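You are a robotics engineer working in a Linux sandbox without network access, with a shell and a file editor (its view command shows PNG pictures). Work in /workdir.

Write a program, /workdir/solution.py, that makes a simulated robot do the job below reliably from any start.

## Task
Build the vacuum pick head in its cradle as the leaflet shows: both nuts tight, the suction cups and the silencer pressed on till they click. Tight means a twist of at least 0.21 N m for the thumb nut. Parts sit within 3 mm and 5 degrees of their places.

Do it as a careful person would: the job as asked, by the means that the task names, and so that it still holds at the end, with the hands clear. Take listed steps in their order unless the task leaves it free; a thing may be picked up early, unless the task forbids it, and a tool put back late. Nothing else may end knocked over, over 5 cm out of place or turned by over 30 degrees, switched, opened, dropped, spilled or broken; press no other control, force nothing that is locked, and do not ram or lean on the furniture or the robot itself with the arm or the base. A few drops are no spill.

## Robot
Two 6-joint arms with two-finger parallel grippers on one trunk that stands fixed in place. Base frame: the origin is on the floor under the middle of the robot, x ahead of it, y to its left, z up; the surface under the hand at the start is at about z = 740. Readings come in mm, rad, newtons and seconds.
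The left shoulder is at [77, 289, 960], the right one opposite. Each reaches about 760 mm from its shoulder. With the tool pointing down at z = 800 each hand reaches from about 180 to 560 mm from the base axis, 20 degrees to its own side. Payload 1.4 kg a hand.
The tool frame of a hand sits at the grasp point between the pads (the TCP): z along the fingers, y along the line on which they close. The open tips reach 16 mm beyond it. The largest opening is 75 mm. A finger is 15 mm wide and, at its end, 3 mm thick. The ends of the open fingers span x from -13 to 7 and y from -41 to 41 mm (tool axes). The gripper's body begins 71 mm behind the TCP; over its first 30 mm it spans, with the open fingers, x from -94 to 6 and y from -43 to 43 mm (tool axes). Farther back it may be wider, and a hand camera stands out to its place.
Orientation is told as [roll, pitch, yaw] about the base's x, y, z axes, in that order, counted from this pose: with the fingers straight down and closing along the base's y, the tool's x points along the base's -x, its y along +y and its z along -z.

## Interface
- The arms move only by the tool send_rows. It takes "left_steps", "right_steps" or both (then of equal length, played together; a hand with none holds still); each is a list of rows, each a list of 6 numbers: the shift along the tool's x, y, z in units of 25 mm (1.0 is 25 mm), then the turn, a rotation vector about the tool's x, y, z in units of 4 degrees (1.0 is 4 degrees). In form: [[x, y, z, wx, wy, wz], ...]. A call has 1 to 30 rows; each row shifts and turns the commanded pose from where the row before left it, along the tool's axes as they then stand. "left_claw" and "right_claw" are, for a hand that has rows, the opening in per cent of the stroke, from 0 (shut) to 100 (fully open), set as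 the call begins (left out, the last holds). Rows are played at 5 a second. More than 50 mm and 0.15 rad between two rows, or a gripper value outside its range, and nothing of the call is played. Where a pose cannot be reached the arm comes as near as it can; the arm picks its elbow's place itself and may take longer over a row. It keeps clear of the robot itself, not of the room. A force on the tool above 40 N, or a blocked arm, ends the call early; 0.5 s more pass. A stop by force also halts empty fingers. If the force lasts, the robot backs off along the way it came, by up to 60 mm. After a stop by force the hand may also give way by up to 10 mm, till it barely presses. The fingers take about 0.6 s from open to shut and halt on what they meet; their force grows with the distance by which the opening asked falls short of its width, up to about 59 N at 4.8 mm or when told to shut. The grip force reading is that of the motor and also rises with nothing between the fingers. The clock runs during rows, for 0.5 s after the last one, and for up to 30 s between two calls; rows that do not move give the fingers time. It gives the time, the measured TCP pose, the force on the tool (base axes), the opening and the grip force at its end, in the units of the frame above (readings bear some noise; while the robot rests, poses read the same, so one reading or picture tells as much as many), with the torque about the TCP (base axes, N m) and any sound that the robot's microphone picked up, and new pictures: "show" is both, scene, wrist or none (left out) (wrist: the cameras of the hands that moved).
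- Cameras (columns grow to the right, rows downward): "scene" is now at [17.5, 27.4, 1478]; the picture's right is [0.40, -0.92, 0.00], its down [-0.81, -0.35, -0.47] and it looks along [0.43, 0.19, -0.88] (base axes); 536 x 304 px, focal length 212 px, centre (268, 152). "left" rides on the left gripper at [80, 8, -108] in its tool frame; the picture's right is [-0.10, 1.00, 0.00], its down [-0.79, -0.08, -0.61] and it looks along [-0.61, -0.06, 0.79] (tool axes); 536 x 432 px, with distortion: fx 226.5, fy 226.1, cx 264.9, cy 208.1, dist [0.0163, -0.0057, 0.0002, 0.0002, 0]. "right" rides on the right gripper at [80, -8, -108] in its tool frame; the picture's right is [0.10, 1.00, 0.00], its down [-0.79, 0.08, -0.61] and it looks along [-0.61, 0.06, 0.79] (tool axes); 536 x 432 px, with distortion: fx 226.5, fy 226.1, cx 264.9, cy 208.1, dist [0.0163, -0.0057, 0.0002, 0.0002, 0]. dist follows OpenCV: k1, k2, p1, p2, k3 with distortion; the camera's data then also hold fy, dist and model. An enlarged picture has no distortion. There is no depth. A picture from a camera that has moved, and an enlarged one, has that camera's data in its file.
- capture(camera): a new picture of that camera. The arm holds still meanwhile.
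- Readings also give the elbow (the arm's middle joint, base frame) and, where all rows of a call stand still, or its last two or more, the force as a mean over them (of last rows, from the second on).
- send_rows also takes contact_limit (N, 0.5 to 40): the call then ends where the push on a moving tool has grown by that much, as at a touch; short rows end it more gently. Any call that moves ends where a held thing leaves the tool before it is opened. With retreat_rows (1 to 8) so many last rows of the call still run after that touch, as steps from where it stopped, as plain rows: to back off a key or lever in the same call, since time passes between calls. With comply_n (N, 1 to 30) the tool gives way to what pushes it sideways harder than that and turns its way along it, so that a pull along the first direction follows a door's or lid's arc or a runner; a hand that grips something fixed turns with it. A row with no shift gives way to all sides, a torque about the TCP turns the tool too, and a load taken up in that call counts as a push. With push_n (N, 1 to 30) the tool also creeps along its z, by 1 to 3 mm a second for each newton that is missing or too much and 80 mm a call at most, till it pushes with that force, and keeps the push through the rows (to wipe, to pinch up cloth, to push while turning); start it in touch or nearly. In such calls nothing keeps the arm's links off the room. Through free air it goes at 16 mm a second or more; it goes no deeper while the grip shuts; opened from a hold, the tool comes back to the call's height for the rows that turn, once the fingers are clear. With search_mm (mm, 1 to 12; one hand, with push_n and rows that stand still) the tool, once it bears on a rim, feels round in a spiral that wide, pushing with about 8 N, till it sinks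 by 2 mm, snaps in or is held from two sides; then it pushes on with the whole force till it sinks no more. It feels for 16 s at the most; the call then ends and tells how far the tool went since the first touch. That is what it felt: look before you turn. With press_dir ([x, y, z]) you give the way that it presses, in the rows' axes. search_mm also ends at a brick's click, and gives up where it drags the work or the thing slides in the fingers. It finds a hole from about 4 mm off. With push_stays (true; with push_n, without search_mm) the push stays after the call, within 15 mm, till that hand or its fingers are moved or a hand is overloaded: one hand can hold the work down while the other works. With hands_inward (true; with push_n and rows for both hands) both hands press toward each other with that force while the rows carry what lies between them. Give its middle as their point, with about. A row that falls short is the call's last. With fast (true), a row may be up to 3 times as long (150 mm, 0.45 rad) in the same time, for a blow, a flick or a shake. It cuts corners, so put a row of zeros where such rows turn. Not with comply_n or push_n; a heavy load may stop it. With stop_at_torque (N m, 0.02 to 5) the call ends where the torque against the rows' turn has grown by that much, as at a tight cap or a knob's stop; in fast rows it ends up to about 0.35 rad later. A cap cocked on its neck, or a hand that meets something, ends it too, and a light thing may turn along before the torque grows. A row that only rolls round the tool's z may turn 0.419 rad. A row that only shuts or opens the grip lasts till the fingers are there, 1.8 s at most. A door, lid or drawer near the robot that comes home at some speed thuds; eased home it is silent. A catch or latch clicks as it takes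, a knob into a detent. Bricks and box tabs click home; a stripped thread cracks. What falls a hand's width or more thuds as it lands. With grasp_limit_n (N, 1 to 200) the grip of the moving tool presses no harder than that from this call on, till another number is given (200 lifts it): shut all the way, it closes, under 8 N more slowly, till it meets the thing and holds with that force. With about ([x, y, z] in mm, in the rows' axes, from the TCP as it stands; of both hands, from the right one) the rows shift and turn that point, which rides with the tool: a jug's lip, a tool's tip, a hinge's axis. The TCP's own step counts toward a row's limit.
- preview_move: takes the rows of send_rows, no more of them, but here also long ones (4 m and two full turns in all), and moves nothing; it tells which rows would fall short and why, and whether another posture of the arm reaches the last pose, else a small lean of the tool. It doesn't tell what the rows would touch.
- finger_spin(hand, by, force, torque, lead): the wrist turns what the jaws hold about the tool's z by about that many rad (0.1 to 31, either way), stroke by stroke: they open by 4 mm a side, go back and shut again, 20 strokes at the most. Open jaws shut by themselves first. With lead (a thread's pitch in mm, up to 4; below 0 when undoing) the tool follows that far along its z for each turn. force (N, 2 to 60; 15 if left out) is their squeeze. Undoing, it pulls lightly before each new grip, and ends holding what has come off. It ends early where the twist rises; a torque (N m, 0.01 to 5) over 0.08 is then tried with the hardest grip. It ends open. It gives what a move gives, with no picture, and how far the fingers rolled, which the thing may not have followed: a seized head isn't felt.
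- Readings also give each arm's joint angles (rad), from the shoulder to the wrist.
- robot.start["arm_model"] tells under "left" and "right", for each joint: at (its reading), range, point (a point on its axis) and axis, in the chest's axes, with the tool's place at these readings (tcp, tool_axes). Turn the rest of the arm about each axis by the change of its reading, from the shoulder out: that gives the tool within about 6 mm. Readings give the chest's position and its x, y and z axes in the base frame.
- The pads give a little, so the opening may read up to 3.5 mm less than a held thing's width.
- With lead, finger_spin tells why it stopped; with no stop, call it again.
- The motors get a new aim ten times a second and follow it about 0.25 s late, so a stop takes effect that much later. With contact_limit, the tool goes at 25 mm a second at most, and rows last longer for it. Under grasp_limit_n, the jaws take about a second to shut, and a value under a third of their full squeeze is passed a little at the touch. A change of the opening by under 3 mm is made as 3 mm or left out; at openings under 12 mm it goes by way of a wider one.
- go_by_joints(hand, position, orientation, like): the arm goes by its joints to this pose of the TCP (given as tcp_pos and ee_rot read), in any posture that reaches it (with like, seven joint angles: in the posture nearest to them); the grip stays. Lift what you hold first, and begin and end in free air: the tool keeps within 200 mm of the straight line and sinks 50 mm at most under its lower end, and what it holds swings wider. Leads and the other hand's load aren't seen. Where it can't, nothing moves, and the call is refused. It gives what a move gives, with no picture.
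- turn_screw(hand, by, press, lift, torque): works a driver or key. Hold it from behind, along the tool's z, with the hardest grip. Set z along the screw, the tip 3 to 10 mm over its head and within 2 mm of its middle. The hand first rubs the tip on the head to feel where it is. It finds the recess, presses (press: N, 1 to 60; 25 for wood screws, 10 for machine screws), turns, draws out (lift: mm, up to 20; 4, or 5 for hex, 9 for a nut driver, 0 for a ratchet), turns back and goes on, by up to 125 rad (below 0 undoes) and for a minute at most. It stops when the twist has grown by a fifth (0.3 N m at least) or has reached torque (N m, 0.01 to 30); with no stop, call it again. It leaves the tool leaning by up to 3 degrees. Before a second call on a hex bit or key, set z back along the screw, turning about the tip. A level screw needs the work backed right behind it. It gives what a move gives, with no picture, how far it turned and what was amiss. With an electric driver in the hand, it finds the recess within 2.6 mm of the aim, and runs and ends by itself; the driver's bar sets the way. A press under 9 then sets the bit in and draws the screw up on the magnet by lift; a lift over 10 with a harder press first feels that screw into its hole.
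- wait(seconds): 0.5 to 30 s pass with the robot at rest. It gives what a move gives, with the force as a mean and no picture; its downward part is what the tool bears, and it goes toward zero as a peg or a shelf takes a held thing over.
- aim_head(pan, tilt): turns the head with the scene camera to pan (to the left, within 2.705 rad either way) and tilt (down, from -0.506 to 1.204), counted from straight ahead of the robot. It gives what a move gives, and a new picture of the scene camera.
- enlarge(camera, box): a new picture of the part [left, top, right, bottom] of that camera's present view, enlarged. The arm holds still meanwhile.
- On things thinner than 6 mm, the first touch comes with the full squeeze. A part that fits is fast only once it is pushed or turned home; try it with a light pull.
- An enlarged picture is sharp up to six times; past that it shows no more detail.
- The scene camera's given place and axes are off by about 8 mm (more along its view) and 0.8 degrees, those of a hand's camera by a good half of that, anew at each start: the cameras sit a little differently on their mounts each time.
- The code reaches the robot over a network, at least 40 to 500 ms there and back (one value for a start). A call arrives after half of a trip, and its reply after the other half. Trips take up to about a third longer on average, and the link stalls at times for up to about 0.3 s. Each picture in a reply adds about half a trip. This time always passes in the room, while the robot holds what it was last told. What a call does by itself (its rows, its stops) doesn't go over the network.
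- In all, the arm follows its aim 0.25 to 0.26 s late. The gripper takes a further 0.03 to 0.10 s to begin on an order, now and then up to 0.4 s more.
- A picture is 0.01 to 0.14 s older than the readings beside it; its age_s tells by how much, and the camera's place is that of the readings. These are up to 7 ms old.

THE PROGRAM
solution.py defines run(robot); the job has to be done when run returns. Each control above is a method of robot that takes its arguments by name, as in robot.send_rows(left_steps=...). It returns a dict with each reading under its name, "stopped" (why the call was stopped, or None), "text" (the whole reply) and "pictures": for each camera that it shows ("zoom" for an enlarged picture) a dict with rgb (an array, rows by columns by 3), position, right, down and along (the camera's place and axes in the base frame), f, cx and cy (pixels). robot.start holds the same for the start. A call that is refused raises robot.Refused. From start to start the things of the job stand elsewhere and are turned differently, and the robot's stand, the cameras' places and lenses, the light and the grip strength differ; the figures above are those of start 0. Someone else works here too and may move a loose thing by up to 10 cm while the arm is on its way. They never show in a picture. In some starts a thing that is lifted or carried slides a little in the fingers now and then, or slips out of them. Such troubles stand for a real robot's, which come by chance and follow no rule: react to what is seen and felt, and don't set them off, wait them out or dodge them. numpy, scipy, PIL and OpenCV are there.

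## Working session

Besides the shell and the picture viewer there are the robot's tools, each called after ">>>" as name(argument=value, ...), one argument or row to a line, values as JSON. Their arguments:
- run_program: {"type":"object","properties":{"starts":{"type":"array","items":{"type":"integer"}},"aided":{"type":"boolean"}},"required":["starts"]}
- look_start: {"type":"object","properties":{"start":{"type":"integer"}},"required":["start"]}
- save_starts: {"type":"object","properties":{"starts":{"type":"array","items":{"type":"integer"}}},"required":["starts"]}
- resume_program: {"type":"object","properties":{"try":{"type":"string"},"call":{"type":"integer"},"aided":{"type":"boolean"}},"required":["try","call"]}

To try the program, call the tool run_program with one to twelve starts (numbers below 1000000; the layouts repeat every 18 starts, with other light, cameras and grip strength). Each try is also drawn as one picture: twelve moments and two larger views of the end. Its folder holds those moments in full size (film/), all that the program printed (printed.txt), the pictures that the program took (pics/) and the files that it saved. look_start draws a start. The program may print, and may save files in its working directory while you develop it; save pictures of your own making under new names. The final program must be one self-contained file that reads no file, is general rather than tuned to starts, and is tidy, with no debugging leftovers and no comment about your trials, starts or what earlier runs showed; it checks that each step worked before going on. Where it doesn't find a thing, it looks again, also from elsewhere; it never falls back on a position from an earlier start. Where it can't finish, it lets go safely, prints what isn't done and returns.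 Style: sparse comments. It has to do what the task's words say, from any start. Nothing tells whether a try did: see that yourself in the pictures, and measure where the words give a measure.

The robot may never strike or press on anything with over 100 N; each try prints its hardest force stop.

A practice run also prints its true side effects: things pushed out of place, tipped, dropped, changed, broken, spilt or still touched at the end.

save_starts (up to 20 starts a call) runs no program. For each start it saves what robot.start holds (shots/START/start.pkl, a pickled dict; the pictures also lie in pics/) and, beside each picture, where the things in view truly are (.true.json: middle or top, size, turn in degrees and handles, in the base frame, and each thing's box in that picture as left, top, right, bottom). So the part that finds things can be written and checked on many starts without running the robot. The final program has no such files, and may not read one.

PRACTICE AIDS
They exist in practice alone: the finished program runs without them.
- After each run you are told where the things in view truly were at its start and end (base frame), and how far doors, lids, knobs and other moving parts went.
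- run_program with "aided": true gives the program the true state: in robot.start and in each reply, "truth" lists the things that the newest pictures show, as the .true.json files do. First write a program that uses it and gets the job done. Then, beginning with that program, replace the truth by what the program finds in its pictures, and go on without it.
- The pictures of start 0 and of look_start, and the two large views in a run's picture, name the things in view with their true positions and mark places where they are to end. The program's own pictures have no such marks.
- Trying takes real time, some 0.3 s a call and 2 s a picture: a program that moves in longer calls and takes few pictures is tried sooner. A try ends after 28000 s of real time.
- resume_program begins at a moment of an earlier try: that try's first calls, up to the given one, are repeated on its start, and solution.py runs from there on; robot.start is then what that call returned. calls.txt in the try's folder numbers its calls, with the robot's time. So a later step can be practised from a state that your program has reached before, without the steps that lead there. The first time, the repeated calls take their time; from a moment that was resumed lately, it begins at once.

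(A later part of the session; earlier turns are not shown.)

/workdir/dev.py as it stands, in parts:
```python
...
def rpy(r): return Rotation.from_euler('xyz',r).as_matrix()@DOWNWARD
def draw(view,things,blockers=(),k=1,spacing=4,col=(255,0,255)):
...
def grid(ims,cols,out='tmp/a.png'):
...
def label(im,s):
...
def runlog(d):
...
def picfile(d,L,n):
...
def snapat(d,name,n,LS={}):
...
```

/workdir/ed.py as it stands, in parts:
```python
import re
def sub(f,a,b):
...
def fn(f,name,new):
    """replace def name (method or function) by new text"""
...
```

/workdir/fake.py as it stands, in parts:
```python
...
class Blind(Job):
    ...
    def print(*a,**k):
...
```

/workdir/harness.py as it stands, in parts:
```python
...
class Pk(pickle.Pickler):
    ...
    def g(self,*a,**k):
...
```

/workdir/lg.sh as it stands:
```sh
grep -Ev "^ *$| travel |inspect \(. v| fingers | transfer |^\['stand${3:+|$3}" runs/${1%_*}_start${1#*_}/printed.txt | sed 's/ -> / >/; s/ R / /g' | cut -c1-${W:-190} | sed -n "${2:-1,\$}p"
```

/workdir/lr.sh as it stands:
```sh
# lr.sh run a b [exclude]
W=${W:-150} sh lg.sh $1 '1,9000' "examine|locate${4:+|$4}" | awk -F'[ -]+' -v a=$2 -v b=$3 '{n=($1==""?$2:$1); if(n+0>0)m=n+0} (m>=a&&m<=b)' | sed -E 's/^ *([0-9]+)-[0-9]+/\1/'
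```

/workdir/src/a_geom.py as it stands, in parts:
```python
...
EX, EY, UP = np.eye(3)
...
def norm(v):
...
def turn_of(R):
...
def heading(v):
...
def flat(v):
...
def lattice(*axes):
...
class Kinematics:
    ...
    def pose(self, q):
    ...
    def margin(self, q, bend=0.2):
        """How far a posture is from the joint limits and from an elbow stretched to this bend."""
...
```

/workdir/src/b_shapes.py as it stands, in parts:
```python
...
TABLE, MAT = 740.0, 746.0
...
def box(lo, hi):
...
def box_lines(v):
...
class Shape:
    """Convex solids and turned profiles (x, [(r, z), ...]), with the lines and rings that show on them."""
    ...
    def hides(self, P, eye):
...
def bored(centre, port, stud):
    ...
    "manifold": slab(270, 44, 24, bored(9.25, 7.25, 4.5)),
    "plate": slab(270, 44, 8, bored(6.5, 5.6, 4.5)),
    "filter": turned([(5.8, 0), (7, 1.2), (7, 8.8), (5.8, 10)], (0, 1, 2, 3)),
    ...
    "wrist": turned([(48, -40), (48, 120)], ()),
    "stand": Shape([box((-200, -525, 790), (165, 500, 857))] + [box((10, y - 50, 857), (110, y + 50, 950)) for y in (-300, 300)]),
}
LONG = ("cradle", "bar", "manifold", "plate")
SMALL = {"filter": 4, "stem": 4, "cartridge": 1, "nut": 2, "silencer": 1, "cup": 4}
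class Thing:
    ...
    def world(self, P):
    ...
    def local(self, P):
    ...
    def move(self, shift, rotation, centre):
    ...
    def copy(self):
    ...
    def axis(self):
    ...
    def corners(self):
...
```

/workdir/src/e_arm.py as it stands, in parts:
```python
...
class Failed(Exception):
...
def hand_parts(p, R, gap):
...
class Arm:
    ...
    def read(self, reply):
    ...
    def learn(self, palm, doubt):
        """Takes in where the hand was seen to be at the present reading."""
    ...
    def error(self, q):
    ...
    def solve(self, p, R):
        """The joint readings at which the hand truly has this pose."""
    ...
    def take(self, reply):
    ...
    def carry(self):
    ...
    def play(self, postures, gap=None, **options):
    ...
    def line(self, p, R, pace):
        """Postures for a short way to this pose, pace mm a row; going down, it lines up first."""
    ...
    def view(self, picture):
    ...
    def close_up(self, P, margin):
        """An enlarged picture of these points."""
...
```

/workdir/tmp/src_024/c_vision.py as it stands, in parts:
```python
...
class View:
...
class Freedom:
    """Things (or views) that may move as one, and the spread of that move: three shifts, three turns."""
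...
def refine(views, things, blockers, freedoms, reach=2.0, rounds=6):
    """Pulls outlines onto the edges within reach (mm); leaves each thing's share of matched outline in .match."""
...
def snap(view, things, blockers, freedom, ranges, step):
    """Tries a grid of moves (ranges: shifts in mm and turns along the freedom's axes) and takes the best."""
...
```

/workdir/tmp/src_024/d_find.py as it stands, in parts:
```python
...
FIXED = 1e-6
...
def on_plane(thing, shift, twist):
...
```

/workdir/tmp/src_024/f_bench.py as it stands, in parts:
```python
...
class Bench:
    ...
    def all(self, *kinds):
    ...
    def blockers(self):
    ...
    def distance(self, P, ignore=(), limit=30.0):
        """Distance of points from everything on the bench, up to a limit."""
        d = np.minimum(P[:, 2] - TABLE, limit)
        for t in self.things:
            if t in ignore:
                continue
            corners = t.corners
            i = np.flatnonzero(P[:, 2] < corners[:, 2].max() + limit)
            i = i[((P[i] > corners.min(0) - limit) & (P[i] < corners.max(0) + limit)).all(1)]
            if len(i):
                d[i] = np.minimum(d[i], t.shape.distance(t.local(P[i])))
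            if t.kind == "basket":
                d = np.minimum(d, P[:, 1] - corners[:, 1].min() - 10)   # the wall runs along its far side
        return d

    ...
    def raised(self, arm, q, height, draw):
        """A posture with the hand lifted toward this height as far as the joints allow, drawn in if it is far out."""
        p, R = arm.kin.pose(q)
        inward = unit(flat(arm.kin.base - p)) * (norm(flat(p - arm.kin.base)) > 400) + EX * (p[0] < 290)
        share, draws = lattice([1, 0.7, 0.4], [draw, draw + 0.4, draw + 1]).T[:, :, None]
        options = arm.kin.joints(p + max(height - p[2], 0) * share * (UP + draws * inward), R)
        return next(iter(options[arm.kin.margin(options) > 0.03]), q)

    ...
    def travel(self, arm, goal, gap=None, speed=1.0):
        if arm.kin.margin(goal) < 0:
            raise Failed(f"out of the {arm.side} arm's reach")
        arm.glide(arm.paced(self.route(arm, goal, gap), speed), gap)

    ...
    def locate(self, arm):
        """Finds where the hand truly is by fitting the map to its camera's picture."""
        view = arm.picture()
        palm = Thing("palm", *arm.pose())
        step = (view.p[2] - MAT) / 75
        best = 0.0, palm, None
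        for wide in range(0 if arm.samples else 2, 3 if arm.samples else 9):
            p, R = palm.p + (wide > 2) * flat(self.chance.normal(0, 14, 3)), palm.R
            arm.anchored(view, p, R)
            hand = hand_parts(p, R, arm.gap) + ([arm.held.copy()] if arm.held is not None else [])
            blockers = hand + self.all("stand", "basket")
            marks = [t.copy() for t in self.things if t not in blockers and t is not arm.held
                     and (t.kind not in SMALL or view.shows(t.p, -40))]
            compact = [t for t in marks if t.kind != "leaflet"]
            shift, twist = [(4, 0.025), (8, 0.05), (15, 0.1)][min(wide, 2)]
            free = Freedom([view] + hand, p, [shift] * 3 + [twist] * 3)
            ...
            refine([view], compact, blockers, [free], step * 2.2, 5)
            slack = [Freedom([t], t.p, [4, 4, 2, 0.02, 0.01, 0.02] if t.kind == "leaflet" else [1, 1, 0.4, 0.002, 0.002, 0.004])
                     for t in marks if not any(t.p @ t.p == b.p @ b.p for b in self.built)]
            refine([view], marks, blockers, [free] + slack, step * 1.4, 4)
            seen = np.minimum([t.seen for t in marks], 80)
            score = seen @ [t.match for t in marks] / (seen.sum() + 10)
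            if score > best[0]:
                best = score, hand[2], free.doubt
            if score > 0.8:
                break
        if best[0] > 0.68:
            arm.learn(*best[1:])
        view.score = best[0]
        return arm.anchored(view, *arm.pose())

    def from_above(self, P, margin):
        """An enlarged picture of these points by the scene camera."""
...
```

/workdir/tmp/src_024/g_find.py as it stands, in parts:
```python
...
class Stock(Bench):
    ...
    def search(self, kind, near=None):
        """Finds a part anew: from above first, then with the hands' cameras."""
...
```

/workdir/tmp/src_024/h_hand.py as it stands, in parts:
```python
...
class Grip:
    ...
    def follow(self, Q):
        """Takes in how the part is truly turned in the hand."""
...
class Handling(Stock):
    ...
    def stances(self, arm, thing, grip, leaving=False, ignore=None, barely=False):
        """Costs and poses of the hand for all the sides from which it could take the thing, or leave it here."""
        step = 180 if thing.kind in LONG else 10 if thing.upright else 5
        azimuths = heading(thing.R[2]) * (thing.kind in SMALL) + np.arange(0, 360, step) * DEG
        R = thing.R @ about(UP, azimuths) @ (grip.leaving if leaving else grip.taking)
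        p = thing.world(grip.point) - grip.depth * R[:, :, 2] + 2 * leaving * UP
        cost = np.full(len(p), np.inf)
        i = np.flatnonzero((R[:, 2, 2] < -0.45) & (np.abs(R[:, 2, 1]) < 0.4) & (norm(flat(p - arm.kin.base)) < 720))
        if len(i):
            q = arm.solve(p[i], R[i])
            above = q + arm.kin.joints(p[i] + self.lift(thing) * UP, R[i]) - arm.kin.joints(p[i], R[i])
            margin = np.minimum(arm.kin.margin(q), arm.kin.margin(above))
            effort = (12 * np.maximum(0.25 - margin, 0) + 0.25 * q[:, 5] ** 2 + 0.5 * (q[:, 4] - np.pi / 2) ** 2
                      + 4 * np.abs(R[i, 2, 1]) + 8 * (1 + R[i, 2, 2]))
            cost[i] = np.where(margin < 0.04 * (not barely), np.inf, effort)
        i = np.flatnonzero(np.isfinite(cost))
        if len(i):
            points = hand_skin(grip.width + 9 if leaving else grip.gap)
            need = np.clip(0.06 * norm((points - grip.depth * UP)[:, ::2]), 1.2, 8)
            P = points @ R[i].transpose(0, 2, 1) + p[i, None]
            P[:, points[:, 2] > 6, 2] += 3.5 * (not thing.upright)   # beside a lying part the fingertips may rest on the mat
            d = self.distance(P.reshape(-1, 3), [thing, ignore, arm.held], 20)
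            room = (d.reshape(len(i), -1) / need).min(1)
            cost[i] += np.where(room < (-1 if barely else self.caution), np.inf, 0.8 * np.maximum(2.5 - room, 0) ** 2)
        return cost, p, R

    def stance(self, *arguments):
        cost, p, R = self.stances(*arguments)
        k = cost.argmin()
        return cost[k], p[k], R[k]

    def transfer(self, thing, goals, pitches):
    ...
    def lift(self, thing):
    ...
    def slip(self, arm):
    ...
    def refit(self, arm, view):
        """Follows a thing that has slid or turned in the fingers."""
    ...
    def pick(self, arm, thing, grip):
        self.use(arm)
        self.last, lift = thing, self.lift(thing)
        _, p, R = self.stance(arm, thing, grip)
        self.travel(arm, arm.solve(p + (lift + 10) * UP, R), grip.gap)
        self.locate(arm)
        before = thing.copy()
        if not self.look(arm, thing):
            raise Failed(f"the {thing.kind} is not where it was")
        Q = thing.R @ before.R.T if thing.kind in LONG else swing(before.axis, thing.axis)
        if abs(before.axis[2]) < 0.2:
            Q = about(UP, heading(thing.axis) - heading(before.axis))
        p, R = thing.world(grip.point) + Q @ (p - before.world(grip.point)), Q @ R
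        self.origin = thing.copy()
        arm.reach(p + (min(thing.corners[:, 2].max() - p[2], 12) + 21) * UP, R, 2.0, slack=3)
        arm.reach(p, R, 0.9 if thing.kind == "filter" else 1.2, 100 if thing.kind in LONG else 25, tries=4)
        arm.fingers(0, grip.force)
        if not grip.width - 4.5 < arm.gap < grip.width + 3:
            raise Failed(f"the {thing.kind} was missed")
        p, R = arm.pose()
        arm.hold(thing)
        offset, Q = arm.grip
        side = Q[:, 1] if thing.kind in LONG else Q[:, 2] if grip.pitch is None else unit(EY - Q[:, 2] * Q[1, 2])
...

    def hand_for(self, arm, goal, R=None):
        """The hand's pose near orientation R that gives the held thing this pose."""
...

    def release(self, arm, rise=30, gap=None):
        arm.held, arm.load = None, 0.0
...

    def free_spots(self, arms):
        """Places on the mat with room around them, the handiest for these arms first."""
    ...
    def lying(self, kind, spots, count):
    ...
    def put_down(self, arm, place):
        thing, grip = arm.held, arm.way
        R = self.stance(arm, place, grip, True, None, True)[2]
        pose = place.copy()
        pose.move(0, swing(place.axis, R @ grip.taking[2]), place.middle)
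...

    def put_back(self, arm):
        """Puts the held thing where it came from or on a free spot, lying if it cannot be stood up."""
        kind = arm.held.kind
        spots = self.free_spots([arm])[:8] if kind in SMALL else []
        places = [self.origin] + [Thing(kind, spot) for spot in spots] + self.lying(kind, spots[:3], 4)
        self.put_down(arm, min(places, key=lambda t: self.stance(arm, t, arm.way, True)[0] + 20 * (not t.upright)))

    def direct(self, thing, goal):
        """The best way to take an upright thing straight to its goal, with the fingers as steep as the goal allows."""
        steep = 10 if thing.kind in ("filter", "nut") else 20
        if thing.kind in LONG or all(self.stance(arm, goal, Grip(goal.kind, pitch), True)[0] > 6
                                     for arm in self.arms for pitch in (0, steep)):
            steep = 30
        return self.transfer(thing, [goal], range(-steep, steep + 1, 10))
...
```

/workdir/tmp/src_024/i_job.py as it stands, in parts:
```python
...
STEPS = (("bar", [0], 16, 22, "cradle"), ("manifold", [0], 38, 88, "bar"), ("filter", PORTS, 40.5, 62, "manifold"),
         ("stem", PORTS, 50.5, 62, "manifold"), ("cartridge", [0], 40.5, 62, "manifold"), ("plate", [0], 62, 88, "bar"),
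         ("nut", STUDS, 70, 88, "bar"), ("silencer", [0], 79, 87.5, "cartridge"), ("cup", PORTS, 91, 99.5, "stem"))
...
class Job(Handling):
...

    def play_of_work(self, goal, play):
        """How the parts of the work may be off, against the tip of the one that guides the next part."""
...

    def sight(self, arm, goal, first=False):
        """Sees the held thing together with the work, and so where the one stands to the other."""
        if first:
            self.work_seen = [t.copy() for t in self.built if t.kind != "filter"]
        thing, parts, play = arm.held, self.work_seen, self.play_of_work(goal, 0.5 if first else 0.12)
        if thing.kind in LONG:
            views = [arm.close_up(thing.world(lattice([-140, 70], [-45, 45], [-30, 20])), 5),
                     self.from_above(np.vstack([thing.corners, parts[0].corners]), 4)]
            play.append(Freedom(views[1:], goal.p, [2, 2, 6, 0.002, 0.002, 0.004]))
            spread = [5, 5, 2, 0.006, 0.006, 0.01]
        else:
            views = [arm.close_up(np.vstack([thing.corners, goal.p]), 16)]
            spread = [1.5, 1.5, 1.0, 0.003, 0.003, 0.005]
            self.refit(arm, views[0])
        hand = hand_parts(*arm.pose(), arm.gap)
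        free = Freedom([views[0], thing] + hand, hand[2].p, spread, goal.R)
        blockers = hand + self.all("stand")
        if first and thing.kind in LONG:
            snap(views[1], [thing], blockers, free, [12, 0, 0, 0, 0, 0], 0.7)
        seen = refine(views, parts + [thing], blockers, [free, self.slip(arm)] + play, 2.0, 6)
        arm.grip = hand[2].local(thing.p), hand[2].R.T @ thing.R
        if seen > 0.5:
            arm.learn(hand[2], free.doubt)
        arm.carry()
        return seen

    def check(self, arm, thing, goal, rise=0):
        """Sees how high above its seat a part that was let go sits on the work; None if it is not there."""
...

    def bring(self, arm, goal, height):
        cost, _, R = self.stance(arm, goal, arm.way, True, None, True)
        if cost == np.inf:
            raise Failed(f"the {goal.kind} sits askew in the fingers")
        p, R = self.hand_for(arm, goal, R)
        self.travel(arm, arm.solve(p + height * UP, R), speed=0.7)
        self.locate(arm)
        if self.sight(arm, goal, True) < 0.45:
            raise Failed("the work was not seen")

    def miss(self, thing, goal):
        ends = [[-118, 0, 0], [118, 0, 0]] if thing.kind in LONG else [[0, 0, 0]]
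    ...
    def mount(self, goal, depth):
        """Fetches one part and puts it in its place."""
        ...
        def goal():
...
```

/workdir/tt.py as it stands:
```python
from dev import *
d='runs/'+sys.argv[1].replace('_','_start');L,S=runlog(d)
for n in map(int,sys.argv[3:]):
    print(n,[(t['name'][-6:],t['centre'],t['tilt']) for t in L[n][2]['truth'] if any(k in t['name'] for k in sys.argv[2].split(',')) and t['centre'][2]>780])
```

```bash
cd /workdir && export OMP_NUM_THREADS=1; cat > t58.py <<'E'
from dev import *
for s,side in ((54,'left'),(58,'left'),(61,'left'),(67,'left'),(70,'left'),(54,'right'),(64,'right')):
  d=f'runs/024_start{s}';L,S=runlog(d);A=[];B=[];N=[];last=None;Q=[]
  for n in range(S[0][1],len(L)):
    nm,k,r=L[n]
    if not isinstance(r,dict):continue
    if 'left_tcp_pos' in r:last=(np.array(r[side+'_tcp_pos']),rpy(r[side+'_ee_rot']),len(k.get(side+'_steps',[])));continue
    if k.get('camera')==side and last:
        p=list(r['pictures'].values())[0];v=View(dict(p,rgb=np.zeros((2,2,3))));A.append(np.c_[last[1],np.eye(3)]);B.append(v.p-last[0]);N.append(last[2]);Q.append(last[1].T@v.R)
  A,B,N=map(np.array,(A,B,N));x0=np.r_[80,8 if side=='left' else -8,-108,0,0,0];M=A[N==2].reshape(-1,6)
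  x=x0+np.linalg.solve(M.T@M+1e-3*np.eye(6),M.T@(B[N==2].ravel()-M@x0));E=norm(B-A@x)
  print(s,side,x.round(2),[np.percentile(E[i],[50,90,100]).round(2) for i in(N==2,(N>2)&(N<9),N>8)],(turn_of(np.array(Q)@Q[0].T).std(0)*57).round(2))
print(p)
E
python t58.py
```

```text
54 left [  79.94    7.94 -107.74    0.75    0.27    0.54] [array([0.23, 0.51, 1.2 ]), array([0.28, 0.66, 0.91]), array([0.34, 0.52, 0.83])] [0.04 0.06 0.05]
58 left [  79.76    7.84 -107.05   -0.9     0.18    1.28] [array([0.26, 0.58, 0.64]), array([0.27, 0.37, 0.5 ]), array([0.36, 0.66, 1.35])] [0.04 0.06 0.06]
61 left [  79.65    9.48 -108.19    0.25   -0.8     0.42] [array([0.23, 0.24, 0.24]), array([0.51, 1.01, 3.27]), array([0.71, 1.8 , 3.44])] [0.06 0.08 0.04]
67 left [  79.77    7.83 -108.07   -0.81   -0.75    0.41] [array([0.31, 0.58, 1.49]), array([0.28, 0.59, 1.15]), array([0.32, 0.68, 1.46])] [0.05 0.05 0.05]
70 left [  79.89    7.84 -107.39   -1.06    0.      1.15] [array([0.34, 0.46, 0.6 ]), array([0.3 , 0.42, 0.75]), array([0.32, 0.66, 1.33])] [0.09 0.09 0.06]Traceback (most recent call last):
  File "/workdir/t58.py", line 12, in <module>
    print(s,side,x.round(2),[np.percentile(E[i],[50,90,100]).round(2) for i in(N==2,(N>2)&(N<9),N>8)],(turn_of(np.array(Q)@Q[0].T).std(0)*57).round(2))
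                             ~~~~~~~~~~~~~^^^^^^^^^^^^^^^^^^
    return _quantile_unchecked(
        a, q, axis, out, overwrite_input, method, keepdims, weights)
    return _ureduce(a,
                    func=_quantile_ureduce_func,
    ...<5 lines>...
                    overwrite_input=overwrite_input,
                    method=method)
    r = func(a, **kwargs)
    result = _quantile(arr,
                       quantiles=q,
    ...<2 lines>...
                       out=out,
                       weights=wgt)
    slices_having_nans = np.isnan(arr[-1, ...])
                                  ~~~^^^^^^^^^
IndexError: index -1 is out of bounds for axis 0 with size 0
```

```bash
cd /workdir && export OMP_NUM_THREADS=1; cat > e2.py <<'E'
from ed import *
sub('b','box((-200, -525, 790), (165, 500, 857))','box((-200, -525, 790), (163, 500, 857))')
sub('f','''            if t.kind == "basket":
''','''            if t.kind == "stand":
                d = np.minimum(d, np.maximum(P[:, 0] - corners[:, 0].max(), P[:, 2] - corners[:, 2].min()))
            if t.kind == "basket":
''')
sub('f','return next(iter(options[arm.kin.margin(options) > 0.03]), q)','return next(iter(options[arm.kin.margin(options) > 0.03]), q - np.eye(6)[1] * np.clip((height - p[2]) / 400, 0, 0.3))')
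sub('h','''            margin = np.minimum(arm.kin.margin(q), arm.kin.margin(above))
''','''            margin = arm.kin.margin(np.array([q, above]), 0.2 + 0.4 * max(self.caution, 0) * (not barely)).min(0)
''')
sub('h','''0.8 * np.maximum(2.5 - room, 0) ** 2)
''','''0.8 * np.maximum(2.5 - room, 0) ** 2)
        i = np.flatnonzero(np.isfinite(cost))
        if len(i) and thing.kind in SMALL:
            eyes = np.repeat(p[i] + 45 * UP + R[i] @ arm.mount[0], 6, 0)
            P = np.tile(thing.middle + np.kron([[1], [-1]], [20 * EX, 12 * EY, 0.4 * thing.height * thing.axis]), (len(i), 1))
            screens = [t for t in self.things if t.kind == "stand" or not leaving and t is not thing and norm(t.p - thing.p) < 200]
            cost[i] += 12 * np.any([t.shape.hides(t.local(P), t.local(eyes)) for t in screens], 0).reshape(-1, 6).mean(1)
''')
sub('h','''        R = self.stance(arm, place, grip, True, None, True)[2]
''','''        R = self.delivery(arm, place)
''')
sub('h','''    def release(self''','''    def delivery(self, arm, goal):
        """How the hand is best turned to leave the held thing at the goal."""
        cost, _, R = self.stance(arm, goal, arm.way, True, None, True)
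        if cost == np.inf:
            raise Failed(f"the {goal.kind} sits askew in the fingers")
        return R

    def release(self''')
sub('i','''        cost, _, R = self.stance(arm, goal, arm.way, True, None, True)
        if cost == np.inf:
            raise Failed(f"the {goal.kind} sits askew in the fingers")
        p, R = self.hand_for(arm, goal, R)
''','''        p, R = self.hand_for(arm, goal, self.delivery(arm, goal))
''')
fn('h','put_back','''
    def put_back(self, arm):
        """Puts the held thing where it came from or on a free spot, lying if it cannot be stood up."""
        kind, (origin, p, R) = arm.held.kind, self.origin
        spots = self.free_spots([arm])[:8] if kind in SMALL else []
        places = [origin] + [Thing(kind, spot) for spot in spots] + self.lying(kind, spots[:3], 4)
        costs = [self.stance(arm, t, arm.way, True)[0] + 20 * (not t.upright) for t in places]
        if min(costs) < np.inf:
            return self.put_down(arm, places[np.argmin(costs)])
        self.travel(arm, arm.solve(p + self.lift(origin) * UP, R), speed=0.7)
        arm.play(arm.line(p + UP, R, 5))
        self.release(arm)
''')
sub('h','self.origin = thing.copy()','self.origin = thing.copy(), p, R')
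sub('f','''        if arm.kin.margin(goal) < 0:
''','''        if arm.kin.margin(goal) < -0.01:
''')
sub('f','''            arm.learn(*best[1:])
''','''            arm.learn(*best[1:])
            self.all("stand")[0].p = flat(np.mean([error[:3] for a in self.arms for _, error, _ in a.samples], 0))
''')
E
python e2.py; grep -h "locate" runs/024_*/printed.txt | grep -o 'v0\.[0-9]*' | sort | awk '{a[NR]=$1}END{print NR,a[1],a[2],a[3],a[5],a[10],a[20],a[40],a[int(NR/2)]}'; grep -E "locate  -> v0\.([0-6]|7[0-2])" runs/024_*/printed.txt | cut -c14-80
```

```text
290 v0.56 v0.57 v0.65 v0.67 v0.70 v0.72 v0.75 v0.82
t58/printed.txt:   136-136 locate  -> v0.56  13s
t58/printed.txt:   145-145 locate  -> v0.71  
t58/printed.txt:  202-202 locate  -> v0.70  
t59/printed.txt:    127-127 locate  -> v0.71  
t59/printed.txt:   148-148 locate  -> v0.69  
t61/printed.txt:   123-123 locate  -> v0.72  
t61/printed.txt:   137-137 locate  -> v0.72  
t61/printed.txt:   147-147 locate  -> v0.57  6s
t61/printed.txt:   165-165 locate  -> v0.71  
t64/printed.txt:   117-117 locate  -> v0.72  
t64/printed.txt:   127-127 locate  -> v0.70  
t64/printed.txt:   188-188 locate  -> v0.70  6s
t64/printed.txt:  514-514 locate  -> v0.71  
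t67/printed.txt:  113-113 locate  -> v0.72  
t67/printed.txt:   202-202 locate  -> v0.71  
t67/printed.txt:   262-262 locate  -> v0.70  
t67/printed.txt:   274-274 locate  -> v0.70  
t67/printed.txt:   1251-1251 locate  -> v0.67  
t69/printed.txt:   108-108 locate  -> v0.65  
t69/printed.txt:    124-124 locate  -> v0.72  
t69/printed.txt:  616-616 locate  -> v0.71  
t70/printed.txt:  329-329 locate  -> v0.70  
t70/printed.txt:  432-432 locate  -> v0.70  
t70/printed.txt:  459-459 locate  -> v0.66  
```

```bash
cd /workdir && export OMP_NUM_THREADS=1; cat > e3.py <<'E'
from ed import *
sub('f','for wide in range(0 if arm.samples else 2, 3 if arm.samples else 9):','for wide in range(0 if arm.samples else 2, 9):')
sub('f','(wide > 2) * flat(self.chance.normal(0, 14, 3))','(wide > 2) * self.chance.normal(0, [12, 12, 5])')
sub('f','            if score > 0.8:\n','            if best[0] > (0.7 if arm.samples and wide > 1 else 0.8):\n')
E
python e3.py; cat > t59.py <<'E'
from dev import *
ims=[]
for s,n in((58,136),(61,147),(67,1251),(69,108),(70,459),(64,188)):
    d=f'runs/024_start{s}';b,a,k=snapat(d,'locate',n);t=time.process_time();p0,R0=a[0].pose();v=b.locate(*a);p,R=a[0].pose();print(s,n,len(a[0].samples),v.score.round(2),(p-p0).round(1),(turn_of(R@R0.T)*57).round(1),round(time.process_time()-t))
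    ims.append(label(draw(v,[t for t in b.things if t.kind!='stand'],b.blockers(),spacing=6),n))
grid(ims,3)
E
python t59.py
```

```text
58 136 3 0.7 [-6.4 -5.   0. ] [-1.2 -2.5 -0.5] 56
61 147 3 0.69 [16.9 -9.5 -4.8] [-1.  -0.1  0.1] 26
67 1251 25 0.67 [0. 0. 0.] [0. 0. 0.] 4
69 108 9 0.65 [0. 0. 0.] [0. 0. 0.] 3
70 459 23 0.67 [0. 0. 0.] [0. 0. 0.] 3
64 188 3 0.71 [ 0.3 -6.7 -2.5] [-0.4  0.4 -0. ] 7
```

View /workdir/tmp/a.png

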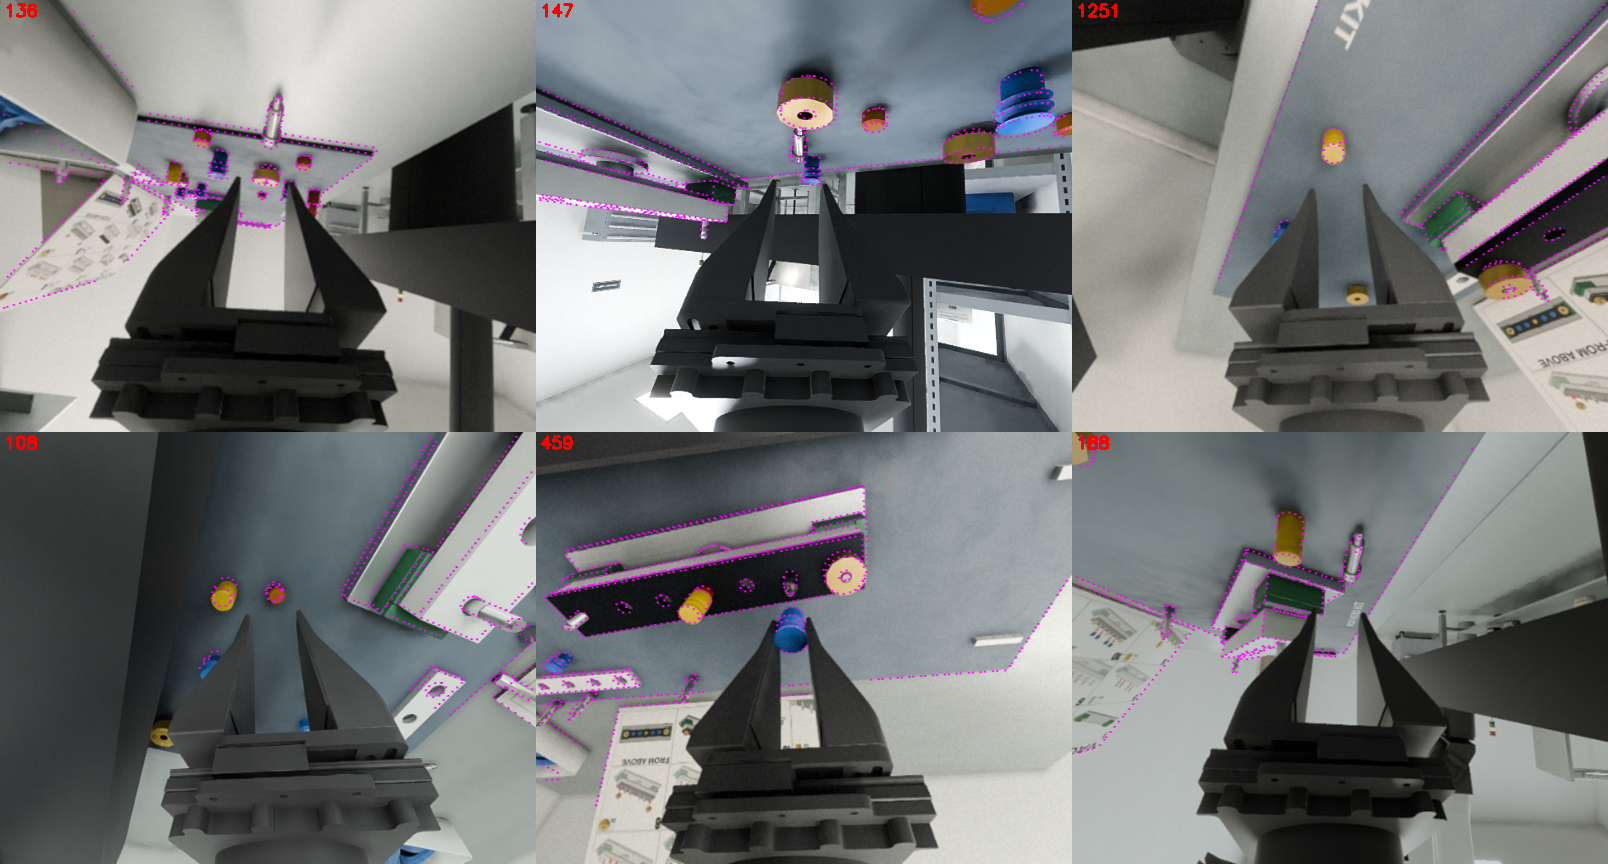

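```bash
cd /workdir && export OMP_NUM_THREADS=1; cat > e3.py <<'E'
from ed import *
sub('f','step = (view.p[2] - MAT) / 75','step = max((view.p[2] - MAT) / 75, 1.5)')
sub('f','if best[0] > 0.68:','if best[0] > (0.62 if arm.samples else 0.68):')
fn('b','slab','''
def slab(length, width, height, holes=(), rims=(1,), step=2.07):
    v = box((-length / 2, -width / 2, 0), (length / 2, width / 2, height))
    return Shape([v], box_lines(v), (), [(x, r, z * height) for x, r in holes for z in rims], holes, step)
''')
sub('b','bored(6.5, 5.6, 4.5))','bored(6.5, 5.6, 4.5), (0, 1))')
E
python e3.py; python t59.py; cat > t60.py <<'E'
from dev import *
import re
ims=[]
for s in (54,58,59,64,67,69,70):
  d=f'runs/024_start{s}';L,S=runlog(d);T=open(d+'/printed.txt').read()
  a,b=map(int,re.search(r'^(\d+)-(\d+) attempt \(plate',T,re.M).groups())
  N=[x[1] for x in S if x[0]=='sight' and a<x[1]<b];B,args,_=snapat(d,'sight',N[0]);st=[t for t in B.built if t.kind=='stem'][0];p,R=args[0].pose()
  print(s,N[:8],'stem at tool x',((st.p-p)@R).round(0))
E
python t60.py
```

```text
58 136 3 0.73 [-6.5 -5.1  0. ] [-1.2 -2.5 -0.5] 5
61 147 3 0.71 [16.5 -9.3 -5. ] [-0.9 -0.1  0.1] 3
67 1251 26 0.68 [-0.1  0.5 -2.1] [ 0.4 -0.6  0.1] 3
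69 108 10 0.66 [-2.7  1.1 -2.1] [ 1.  -0.5 -0.2] 3
70 459 24 0.67 [ 0.3 -0.6  1.3] [-0.2  0.6 -0.2] 3
64 188 3 0.7 [ 0.3 -6.8 -2.5] [-0.4  0.4 -0. ] 5
54 [220, 223, 226, 229, 237, 240, 245, 248] stem at tool x [43.  2. 90.]
58 [229, 232, 235, 238, 241, 244, 247, 250] stem at tool x [-75.  -2.  90.]
59 [284, 287, 290, 294, 298] stem at tool x [67.  3. 75.]
64 [299, 304, 310, 313, 321, 324, 327, 332] stem at tool x [40.  3. 89.]
67 [362, 368, 374, 379, 384, 388, 393, 396] stem at tool x [40.  2. 79.]
69 [334, 340, 346, 349, 355, 358, 363, 366] stem at tool x [-82.   0.  84.]
70 [201, 204, 207, 211, 216, 220, 224, 227] stem at tool x [77.  3. 85.]
```

```bash
cd /workdir && export OMP_NUM_THREADS=1; cat > t60.py <<'E'
from dev import *
ims=[]
for s,N in ((70,(201,207,211)),(54,(226,229,237))):
  d=f'runs/024_start{s}';L,S=runlog(d)
  for n in N:ims.append(label(np.array(Image.open(picfile(d,L,n)).convert('RGB')),n))
  print(L[n][1])
grid(ims,3)
E
python t60.py; sh lr.sh 024_70 200 232 reach
```

```text
{'camera': 'left', 'box': [53, 40, 420, 335]}
{'camera': 'left', 'box': [62, 11, 459, 331]}
201 sight  >0.92 off [-2.5,0.9,58.3] tilt [0.6,0.8] grip [-1.5,-0.0,16.9] [-0.4,-0.5] 
204 sight  >0.89 off [-0.9,1.6,43.3] tilt [-0.4,0.1] grip [-1.5,-0.0,16.8] [-0.4,-0.7] 
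207 sight  >0.89 off [-0.7,1.7,43.0] tilt [-0.5,0.1] grip [-1.5,0.0,16.8] [-0.4,-0.8] 
211 sight  >0.92 off [-1.3,2.1,43.0] tilt [-0.2,0.0] grip [-1.5,0.0,16.7] [-0.3,-0.9] 
216 sight  >0.90 off [-1.1,1.8,31.9] tilt [-0.1,-0.2] grip [-1.4,-0.0,16.8] [-0.4,-0.9] 
220 sight  >0.91 off [-0.5,1.5,32.0] tilt [-0.0,-0.3] grip [-1.4,0.0,16.7] [-0.3,-0.8] 
224 sight  >0.90 off [-0.4,0.8,31.7] tilt [-0.2,0.1] grip [-1.5,0.0,16.8] [-0.4,-1.0] 
226 work  >21.42 off [0.4,-1.2,21.4] F [-1.5,1.7,-2.5]  
227 sight  >0.88 off [-0.6,-0.2,21.5] tilt [0.2,0.6] grip [-1.4,0.0,16.7] [-0.2,-1.0] 
213 enter  >  
229 work  >6.20 off [1.0,-2.0,6.2] F [0.9,0.4,-1.4]  
230 work  >2.81 off [0.1,-1.7,2.8] F [0.0,2.4,8.7]  
231 sight  >0.87 off [-0.7,0.1,2.7] tilt [2.0,0.1] grip [-1.8,0.0,17.1] [1.7,-0.7] 
229 feed  >  
```

View /workdir/tmp/a.png

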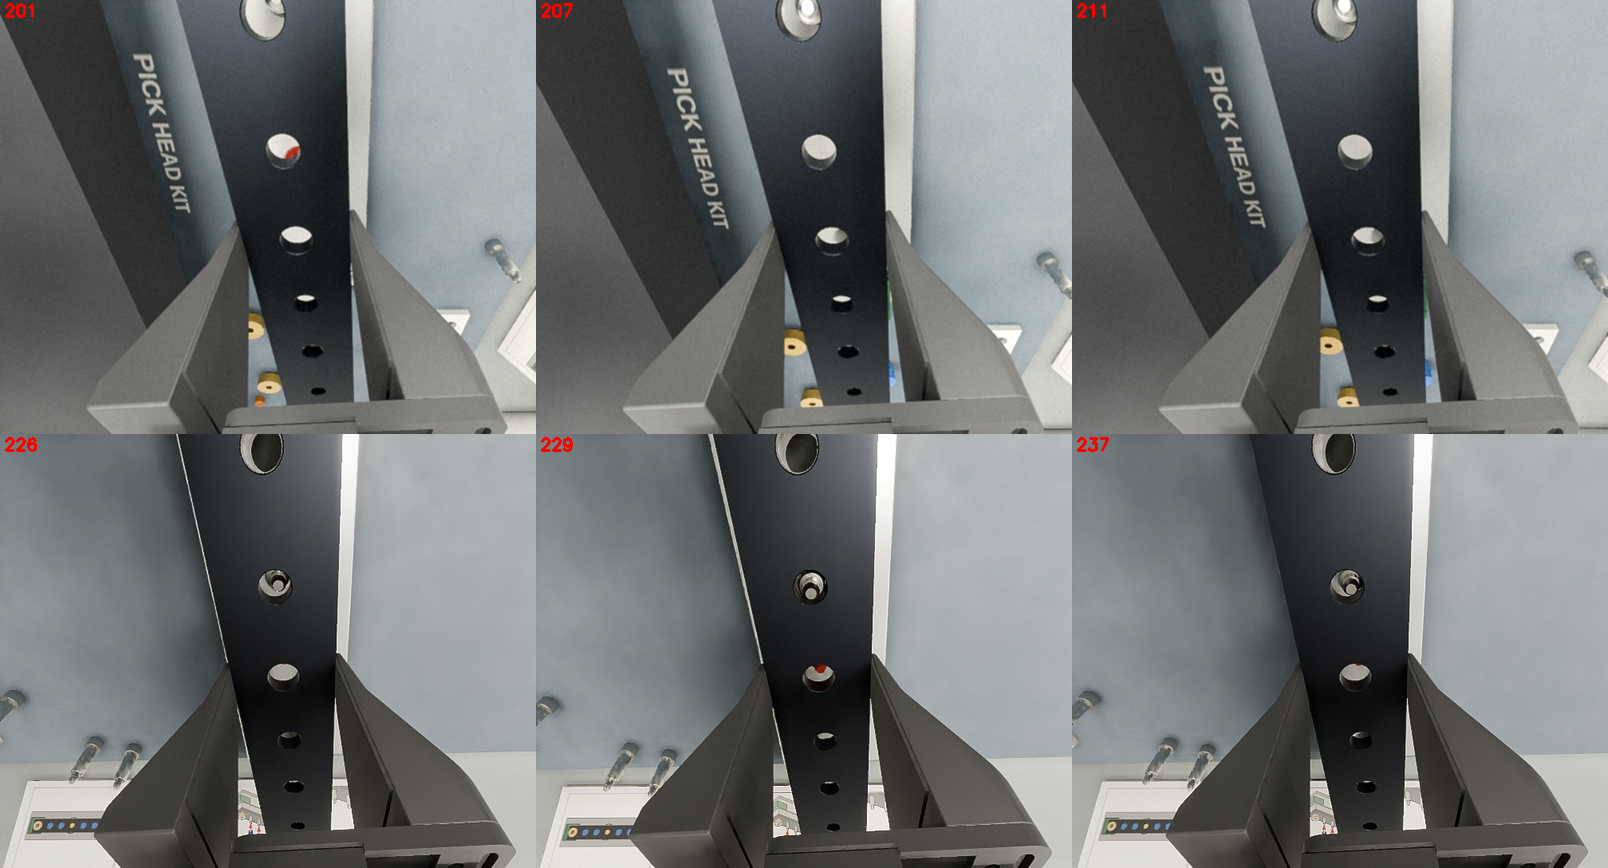

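```bash
cd /workdir && export OMP_NUM_THREADS=1; cat > e4.py <<'E'
from ed import *
fn('i','play_of_work','''
    def guide(self, goal):
        kind = next(step[4] for step in STEPS if step[0] == goal.kind)
        return min((t for t in self.work_seen if t.kind == kind), key=lambda t: norm(flat(t.p - goal.p)))

    def play_of_work(self, goal, play):
        """How the parts of the work may be off, against the tip of the one that guides the next part."""
        guide = self.guide(goal)
        freedoms = [on_plane(t, play + 0.3 * (t.kind == "cradle"), play / 150) for t in self.work_seen if t is not guide]
        if guide.kind in SMALL:
            freedoms.append(Freedom([guide], guide.world(guide.height * UP), [FIXED] * 3 + [play / 40] * 2 + [FIXED]))
        return freedoms

    def register(self, goal):
        """Sees from above just how the work lies, before a long part hides it; the map and the goal follow."""
        parts, guide = self.work_seen, self.guide(goal)
        before, blockers = guide.copy(), [t for t in self.blockers() if t not in self.built]
        view = self.from_above(np.vstack([t.corners for t in parts]), 12)
        layers = [Freedom(parts[k:], guide.p, [play, play, FIXED, FIXED, FIXED, play / 120])
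                  for k, play in zip(range(len(parts)), (4, 0.8, 0.4))]
        snap(view, parts, blockers, layers[0], [6, 6, 0, 0, 0, 0.03], 0.9)
        if refine([view], parts, blockers, layers, 1.5, 5) < 0.5:
            raise Failed("the work was not seen")
        for thing in self.built + [goal]:
            thing.move(guide.p - before.p, guide.R @ before.R.T, before.p)
''')
fn('i','sight','''
    def sight(self, arm, goal, first=False):
        """Sees the held thing together with the work, and so where the one stands to the other."""
        thing, parts, hand = arm.held, self.work_seen + [arm.held], hand_parts(*arm.pose(), arm.gap)
        blockers = hand + self.all("stand")
        if thing.kind in LONG:
            views = [arm.close_up(hand[2].world(lattice([-140, 85], [-45, 45], [10, 50])), 5)]
            self.refit(arm, views[0])
            if thing.kind == "plate":
                views.append(arm.close_up(hand[2].world([[0, 0, 12], [80, 0, 12]]), 6))
            free = Freedom(views + [thing] + hand, hand[2].p, [4, 4, 3, 0.006, 0.01, 0.01], goal.R)
            refine(views, parts, blockers, [free, self.slip(arm)], 3.0, 4)
            views.append(self.from_above(np.vstack([t.corners for t in parts]), 4))
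            snap(views[-1], [thing], blockers, free, [12 if first else 4, 0, 8 if first else 4, 0, 0.03, 0], 0.8)
            play = [Freedom(self.work_seen, goal.p, [FIXED] * 6), Freedom(views[-1:], goal.p, [0.3, 0.3, FIXED, FIXED, FIXED, 0.002])]
        else:
            views = [arm.close_up(np.vstack([thing.corners, goal.p]), 16)]
            self.refit(arm, views[0])
            free = Freedom(views + [thing] + hand, hand[2].p, [1.5, 1.5, 1.0, 0.003, 0.003, 0.005], goal.R)
            play = self.play_of_work(goal, 0.5 if first else 0.12)
        seen = refine(views, parts, blockers, [free, self.slip(arm)] + play, 2.0, 6)
        arm.grip = hand[2].local(thing.p), hand[2].R.T @ thing.R
        if seen > 0.5:
            arm.learn(hand[2], free.doubt)
        arm.carry()
        return seen
''')
sub('i','play = [Freedom(self.work_seen, goal.p, [FIXED] * 6), Freedom(','play = [Freedom(')
fn('i','bring','''
    def bring(self, arm, goal, height):
        self.work_seen = [t.copy() for t in self.built if t.kind != "filter"]
        if goal.kind in LONG:
            self.register(goal)
        p, R = self.hand_for(arm, goal, self.delivery(arm, goal))
        self.travel(arm, arm.solve(p + height * UP, R), speed=0.7)
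        self.locate(arm)
        if self.sight(arm, goal, True) < 0.45:
            raise Failed("the work was not seen")
''')
E
python e4.py; cat > t61.py <<'E'
"sequential replay of long-part sights"
from dev import *
import re
def crop(v,box):pass
class Same:
    def __init__(s,d,L):s.d=d;s.L=L
    def enlarge(s,camera,box):
        n=s.n+(camera=='scene');p=dict(s.L[n][2]['pictures']['zoom'],rgb=np.array(Image.open(picfile(s.d,s.L,n)).convert('RGB')));return {'pictures':{'zoom':p}}
for s in sys.argv[2:]:
  d=f'runs/024_start{s}';L,S=runlog(d);T=open(d+'/printed.txt').read()
  for kind,name,ref,z in(('bar','carrier bar','build cradle',798),('manifold','vacuum manifold','carrier bar',796),('plate','clamp plate','carrier bar',812)):
    if kind[0] not in sys.argv[1]:continue
    a,b=map(int,re.search(r'^(\d+)-(\d+) attempt \('+kind,T,re.M).groups());N=[x[1] for x in S if x[0]=='sight' and a<x[1]<b][:12]
    B,(arm,g,_),_=snapat(d,'sight',N[0]);r=B.robot=arm.robot=Same(d,L);r.n=N[0]
    B.work_seen=[t.copy() for t in B.built if t.kind!='filter'];g0=g.copy();B.register(g);E=[];ims=[]
    for n in range(N[0],N[-1]+1):
        if L[n][0]=='send_rows':arm.take(L[n][2])
        if n in N:
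            r.n=n;m=B.sight(arm,g,n==N[0]);tr={t['name']:t for t in L[n+1][2]['truth']+L[n][2]['truth']};h=arm.held
            if name not in tr or ref not in tr:continue
            o=(np.array(tr[name]['centre'])-tr[ref]['centre'])@g.R;o[2]=tr[name]['centre'][2]-z
            E.append(np.r_[g.local(h.p)-o,(np.degrees(heading(g.R.T@h.R[:,0]))-tr[name]['yaw']+tr[ref]['yaw']+90)%180-90])
            if os.environ.get('P'):print('  ',n,round(m,2),g.local(h.p).round(1),E[-1].round(1),(h.axis@g.R[:,:2]*57).round(1),tr[name]['tilt'])
    print(s,kind,'reg',g0.local(g.p)[:2].round(1),len(E),'bias',np.mean(E,0).round(1),np.std(E,0).round(1),flush=True)
E
(python t61.py bmp 54 58 59 > tmp/f1.txt 2>&1 & python t61.py bmp 64 67 69 70 > tmp/f2.txt 2>&1; wait); cat tmp/f1.txt tmp/f2.txt; python t55.py | cut -c1-60 | head -14
```

```text
54 bar reg [-0.1 -0.3] 3 bias [-0.9 -1.4 -0.4  0.5] [0.3 1.4 1.  0.5]
54 manifold reg [-0.5 -0.1] 4 bias [ 0.4  0.4 -0.1  0.1] [0.3 0.5 0.8 0.3]
54 plate reg [-0.7 -0.8] 12 bias [ 1.   0.3 -0.2  0.1] [0.7 0.6 1.2 0.3]
58 bar reg [-0.2  0.1] 3 bias [ 0.9 -1.6 -0.4 -0. ] [0.6 2.2 0.4 0.3]
58 manifold reg [-0.3  1.2] 10 bias [ 0.1 -0.6 -0.2  0. ] [0.3 0.4 0.3 0.1]
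58 plate reg [-0.8  1.8] 12 bias [ 0.2 -1.  -1.5 -0.1] [0.7 0.5 0.7 0.3]
59 bar reg [-0.1 -0.2] 6 bias [ 0.1 -0.3 -1.1  0.4] [0.7 2.3 0.7 0.3]
59 manifold reg [-0.5 -0.7] 7 bias [ 0.6 -0.1 -1.2 -0.5] [0.8 0.3 0.6 0.3]
59 plate reg [-1.1 -0.5] 5 bias [ 2.1 -0.  -1.4 -0. ] [0.4 0.4 0.5 0.2]
64 bar reg [ 0.2 -0. ] 5 bias [-0.3 -1.9 -1.5  0.1] [0.6 1.9 1.1 0.2]
64 manifold reg [ 1.  -0.3] 4 bias [ 0.1  0.7 -0.2  0.1] [0.7 0.4 0.6 0.1]
64 plate reg [ 0.9 -0.6] 12 bias [-0.6  0.8 -0.  -0.2] [0.5 0.5 0.8 0.2]
67 bar reg [-0.7  0.2] 5 bias [ 0.1 -2.5 -0.8  0.1] [0.8 2.2 1.8 0.2]
67 manifold reg [-0.1  1.6] 5 bias [-0.7  0.3  0.4  0.2] [0.2 0.8 0.8 0.2]
67 plate reg [-0.5  2. ] 12 bias [ 0.2 -1.2 -0.1 -0.2] [0.3 0.3 0.4 0.1]
69 bar reg [-1.4 -0. ] 3 bias [ 1.  -1.4 -0.1 -0.2] [0.6 1.9 1.3 0.1]
69 manifold reg [0.3 0.7] 3 bias [-0.4  0.   0.9 -0.1] [0.3 0.4 1.5 0.1]
69 plate reg [-0.3  1.4] 12 bias [ 0.6 -0.2  0.9  0.1] [0.4 0.8 1.6 0.3]
70 bar reg [-0.3 -0.1] 4 bias [ 0.6 -2.1 -0.4 -0. ] [0.8 2.1 0.5 0.3]
70 manifold reg [-0.4  0.9] 9 bias [ 0.2 -0.5 -0.5 -0.1] [0.3 0.2 0.5 0.2]
70 plate reg [0.5 1.2] 11 bias [-0.6 -1.1 -0.9 -0.2] [0.3 0.3 0.6 0.2]
54 manifold bias [ 0.3  0.6 -0.6] [0.3 0.4 0.8] []
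54 plate bias [ 1.2  0.8 -1.5] [0.4 0.4 0.9] [[-2,-1,26],[-3
58 manifold bias [ 0.4 -1.2 -1. ] [0.3 0.8 0.3] [[-1,4,50],[
58 plate bias [ 0.8 -5.6 -2.3] [0.7 2.  1.5] [[-2,1,27],[0,0
59 manifold bias [ 0.8 -0.6 -1.6] [1.  0.6 0.6] [[1,1,48],[1
59 plate bias [ 1.3 -0.2 -0.9] [0.3 0.3 0.5] []
64 manifold bias [ 0.  1. -1.] [0.6 0.2 0.4] []
64 plate bias [-1.2  1.3 -1.9] [0.7 0.3 0.5] [[3,1,26],[1,0,
67 manifold bias [-0.4 -0.4 -1.3] [0.2 0.6 0.5] []
67 plate bias [ 0.3 -1.1 -1.9] [0.3 0.8 0.5] [[0,1,28],[-1,1
69 manifold bias [ 0.4 -1.3 -0.7] [0.3 0.5 0.6] []
69 plate bias [ 0.6 -3.5 -1.8] [0.3 0.8 0.7] [[-1,0,26],[0,3
70 manifold bias [ 0.4 -0.9 -0.9] [0.4 0.3 0.5] [[-2,1,50]]
70 plate bias [-0.5 -1.2 -1.3] [0.3 0.2 0.3] [[0,1,23]]
```

```bash
cd /workdir && export OMP_NUM_THREADS=1; python - <<'E'
s=open('t61.py').read()
s=s.replace("def crop(v,box):pass","""V=[];_r=refine
def refine(views,*a):V[:]=views;return _r(views,*a)
OUT=[]""").replace("            if name not in tr or","""            if str(n) in os.environ.get('N','').split():OUT+=[draw(v,B.work_seen+[h],hand_parts(*arm.pose(),arm.gap),k=3,spacing=6)[a:b,c:e] for v,(a,b,c,e) in zip((V[0],V[-1]),((0,800,500,1150),(250,1050,100,1600)))]
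            if name not in tr or""")+"\nif OUT:Image.fromarray(np.vstack([np.hstack(OUT[k:k+2]) for k in range(0,len(OUT),2)])).save('tmp/a.png')\n"
open('t61.py','w').write(s)
E
P=1 N=294 python t61.py p 59; python tt.py 024_59 plate,bar,manif,stem 294 295
```

```text
   284 0.88 [ 4.5 -1.8 61.1] [ 2.9  0.5 -1.9  0.2] [0.1 0.1] 0
   287 0.89 [ 1.6 -0.8 44.4] [ 1.8  0.1 -0.6  0.3] [-0.4 -0. ] 0
   290 0.9 [ 0.8 -0.8 44. ] [ 2.  -0.  -1.  -0.3] [-0.3 -0.1] 0
294 [('er bar', [477.0, 203.0, 798.0], 0), ('nifold', [476.0, 203.0, 796.0], 0), (' plate', [476.0, 203.0, 843.0], 1), ('p stem', [439.0, 196.0, 821.0], 0)]
295 [('er bar', [477.0, 203.0, 798.0], 0), ('nifold', [476.0, 203.0, 796.0], 0), (' plate', [476.0, 203.0, 843.0], 1), ('p stem', [439.0, 196.0, 821.0], 0)]Traceback (most recent call last):
  File "/workdir/t61.py", line 22, in <module>
    if str(n) in os.environ.get('N','').split():OUT+=[draw(v,B.work_seen+[h],hand_parts(*arm.pose(),arm.gap),k=3,spacing=6)[a:b,c:e] for v,(a,b,c,e) in zip((V[0],V[-1]),((0,800,500,1150),(250,1050,100,1600)))]
                                                                                                                                                             ~^^^
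IndexError: list index out of range
```

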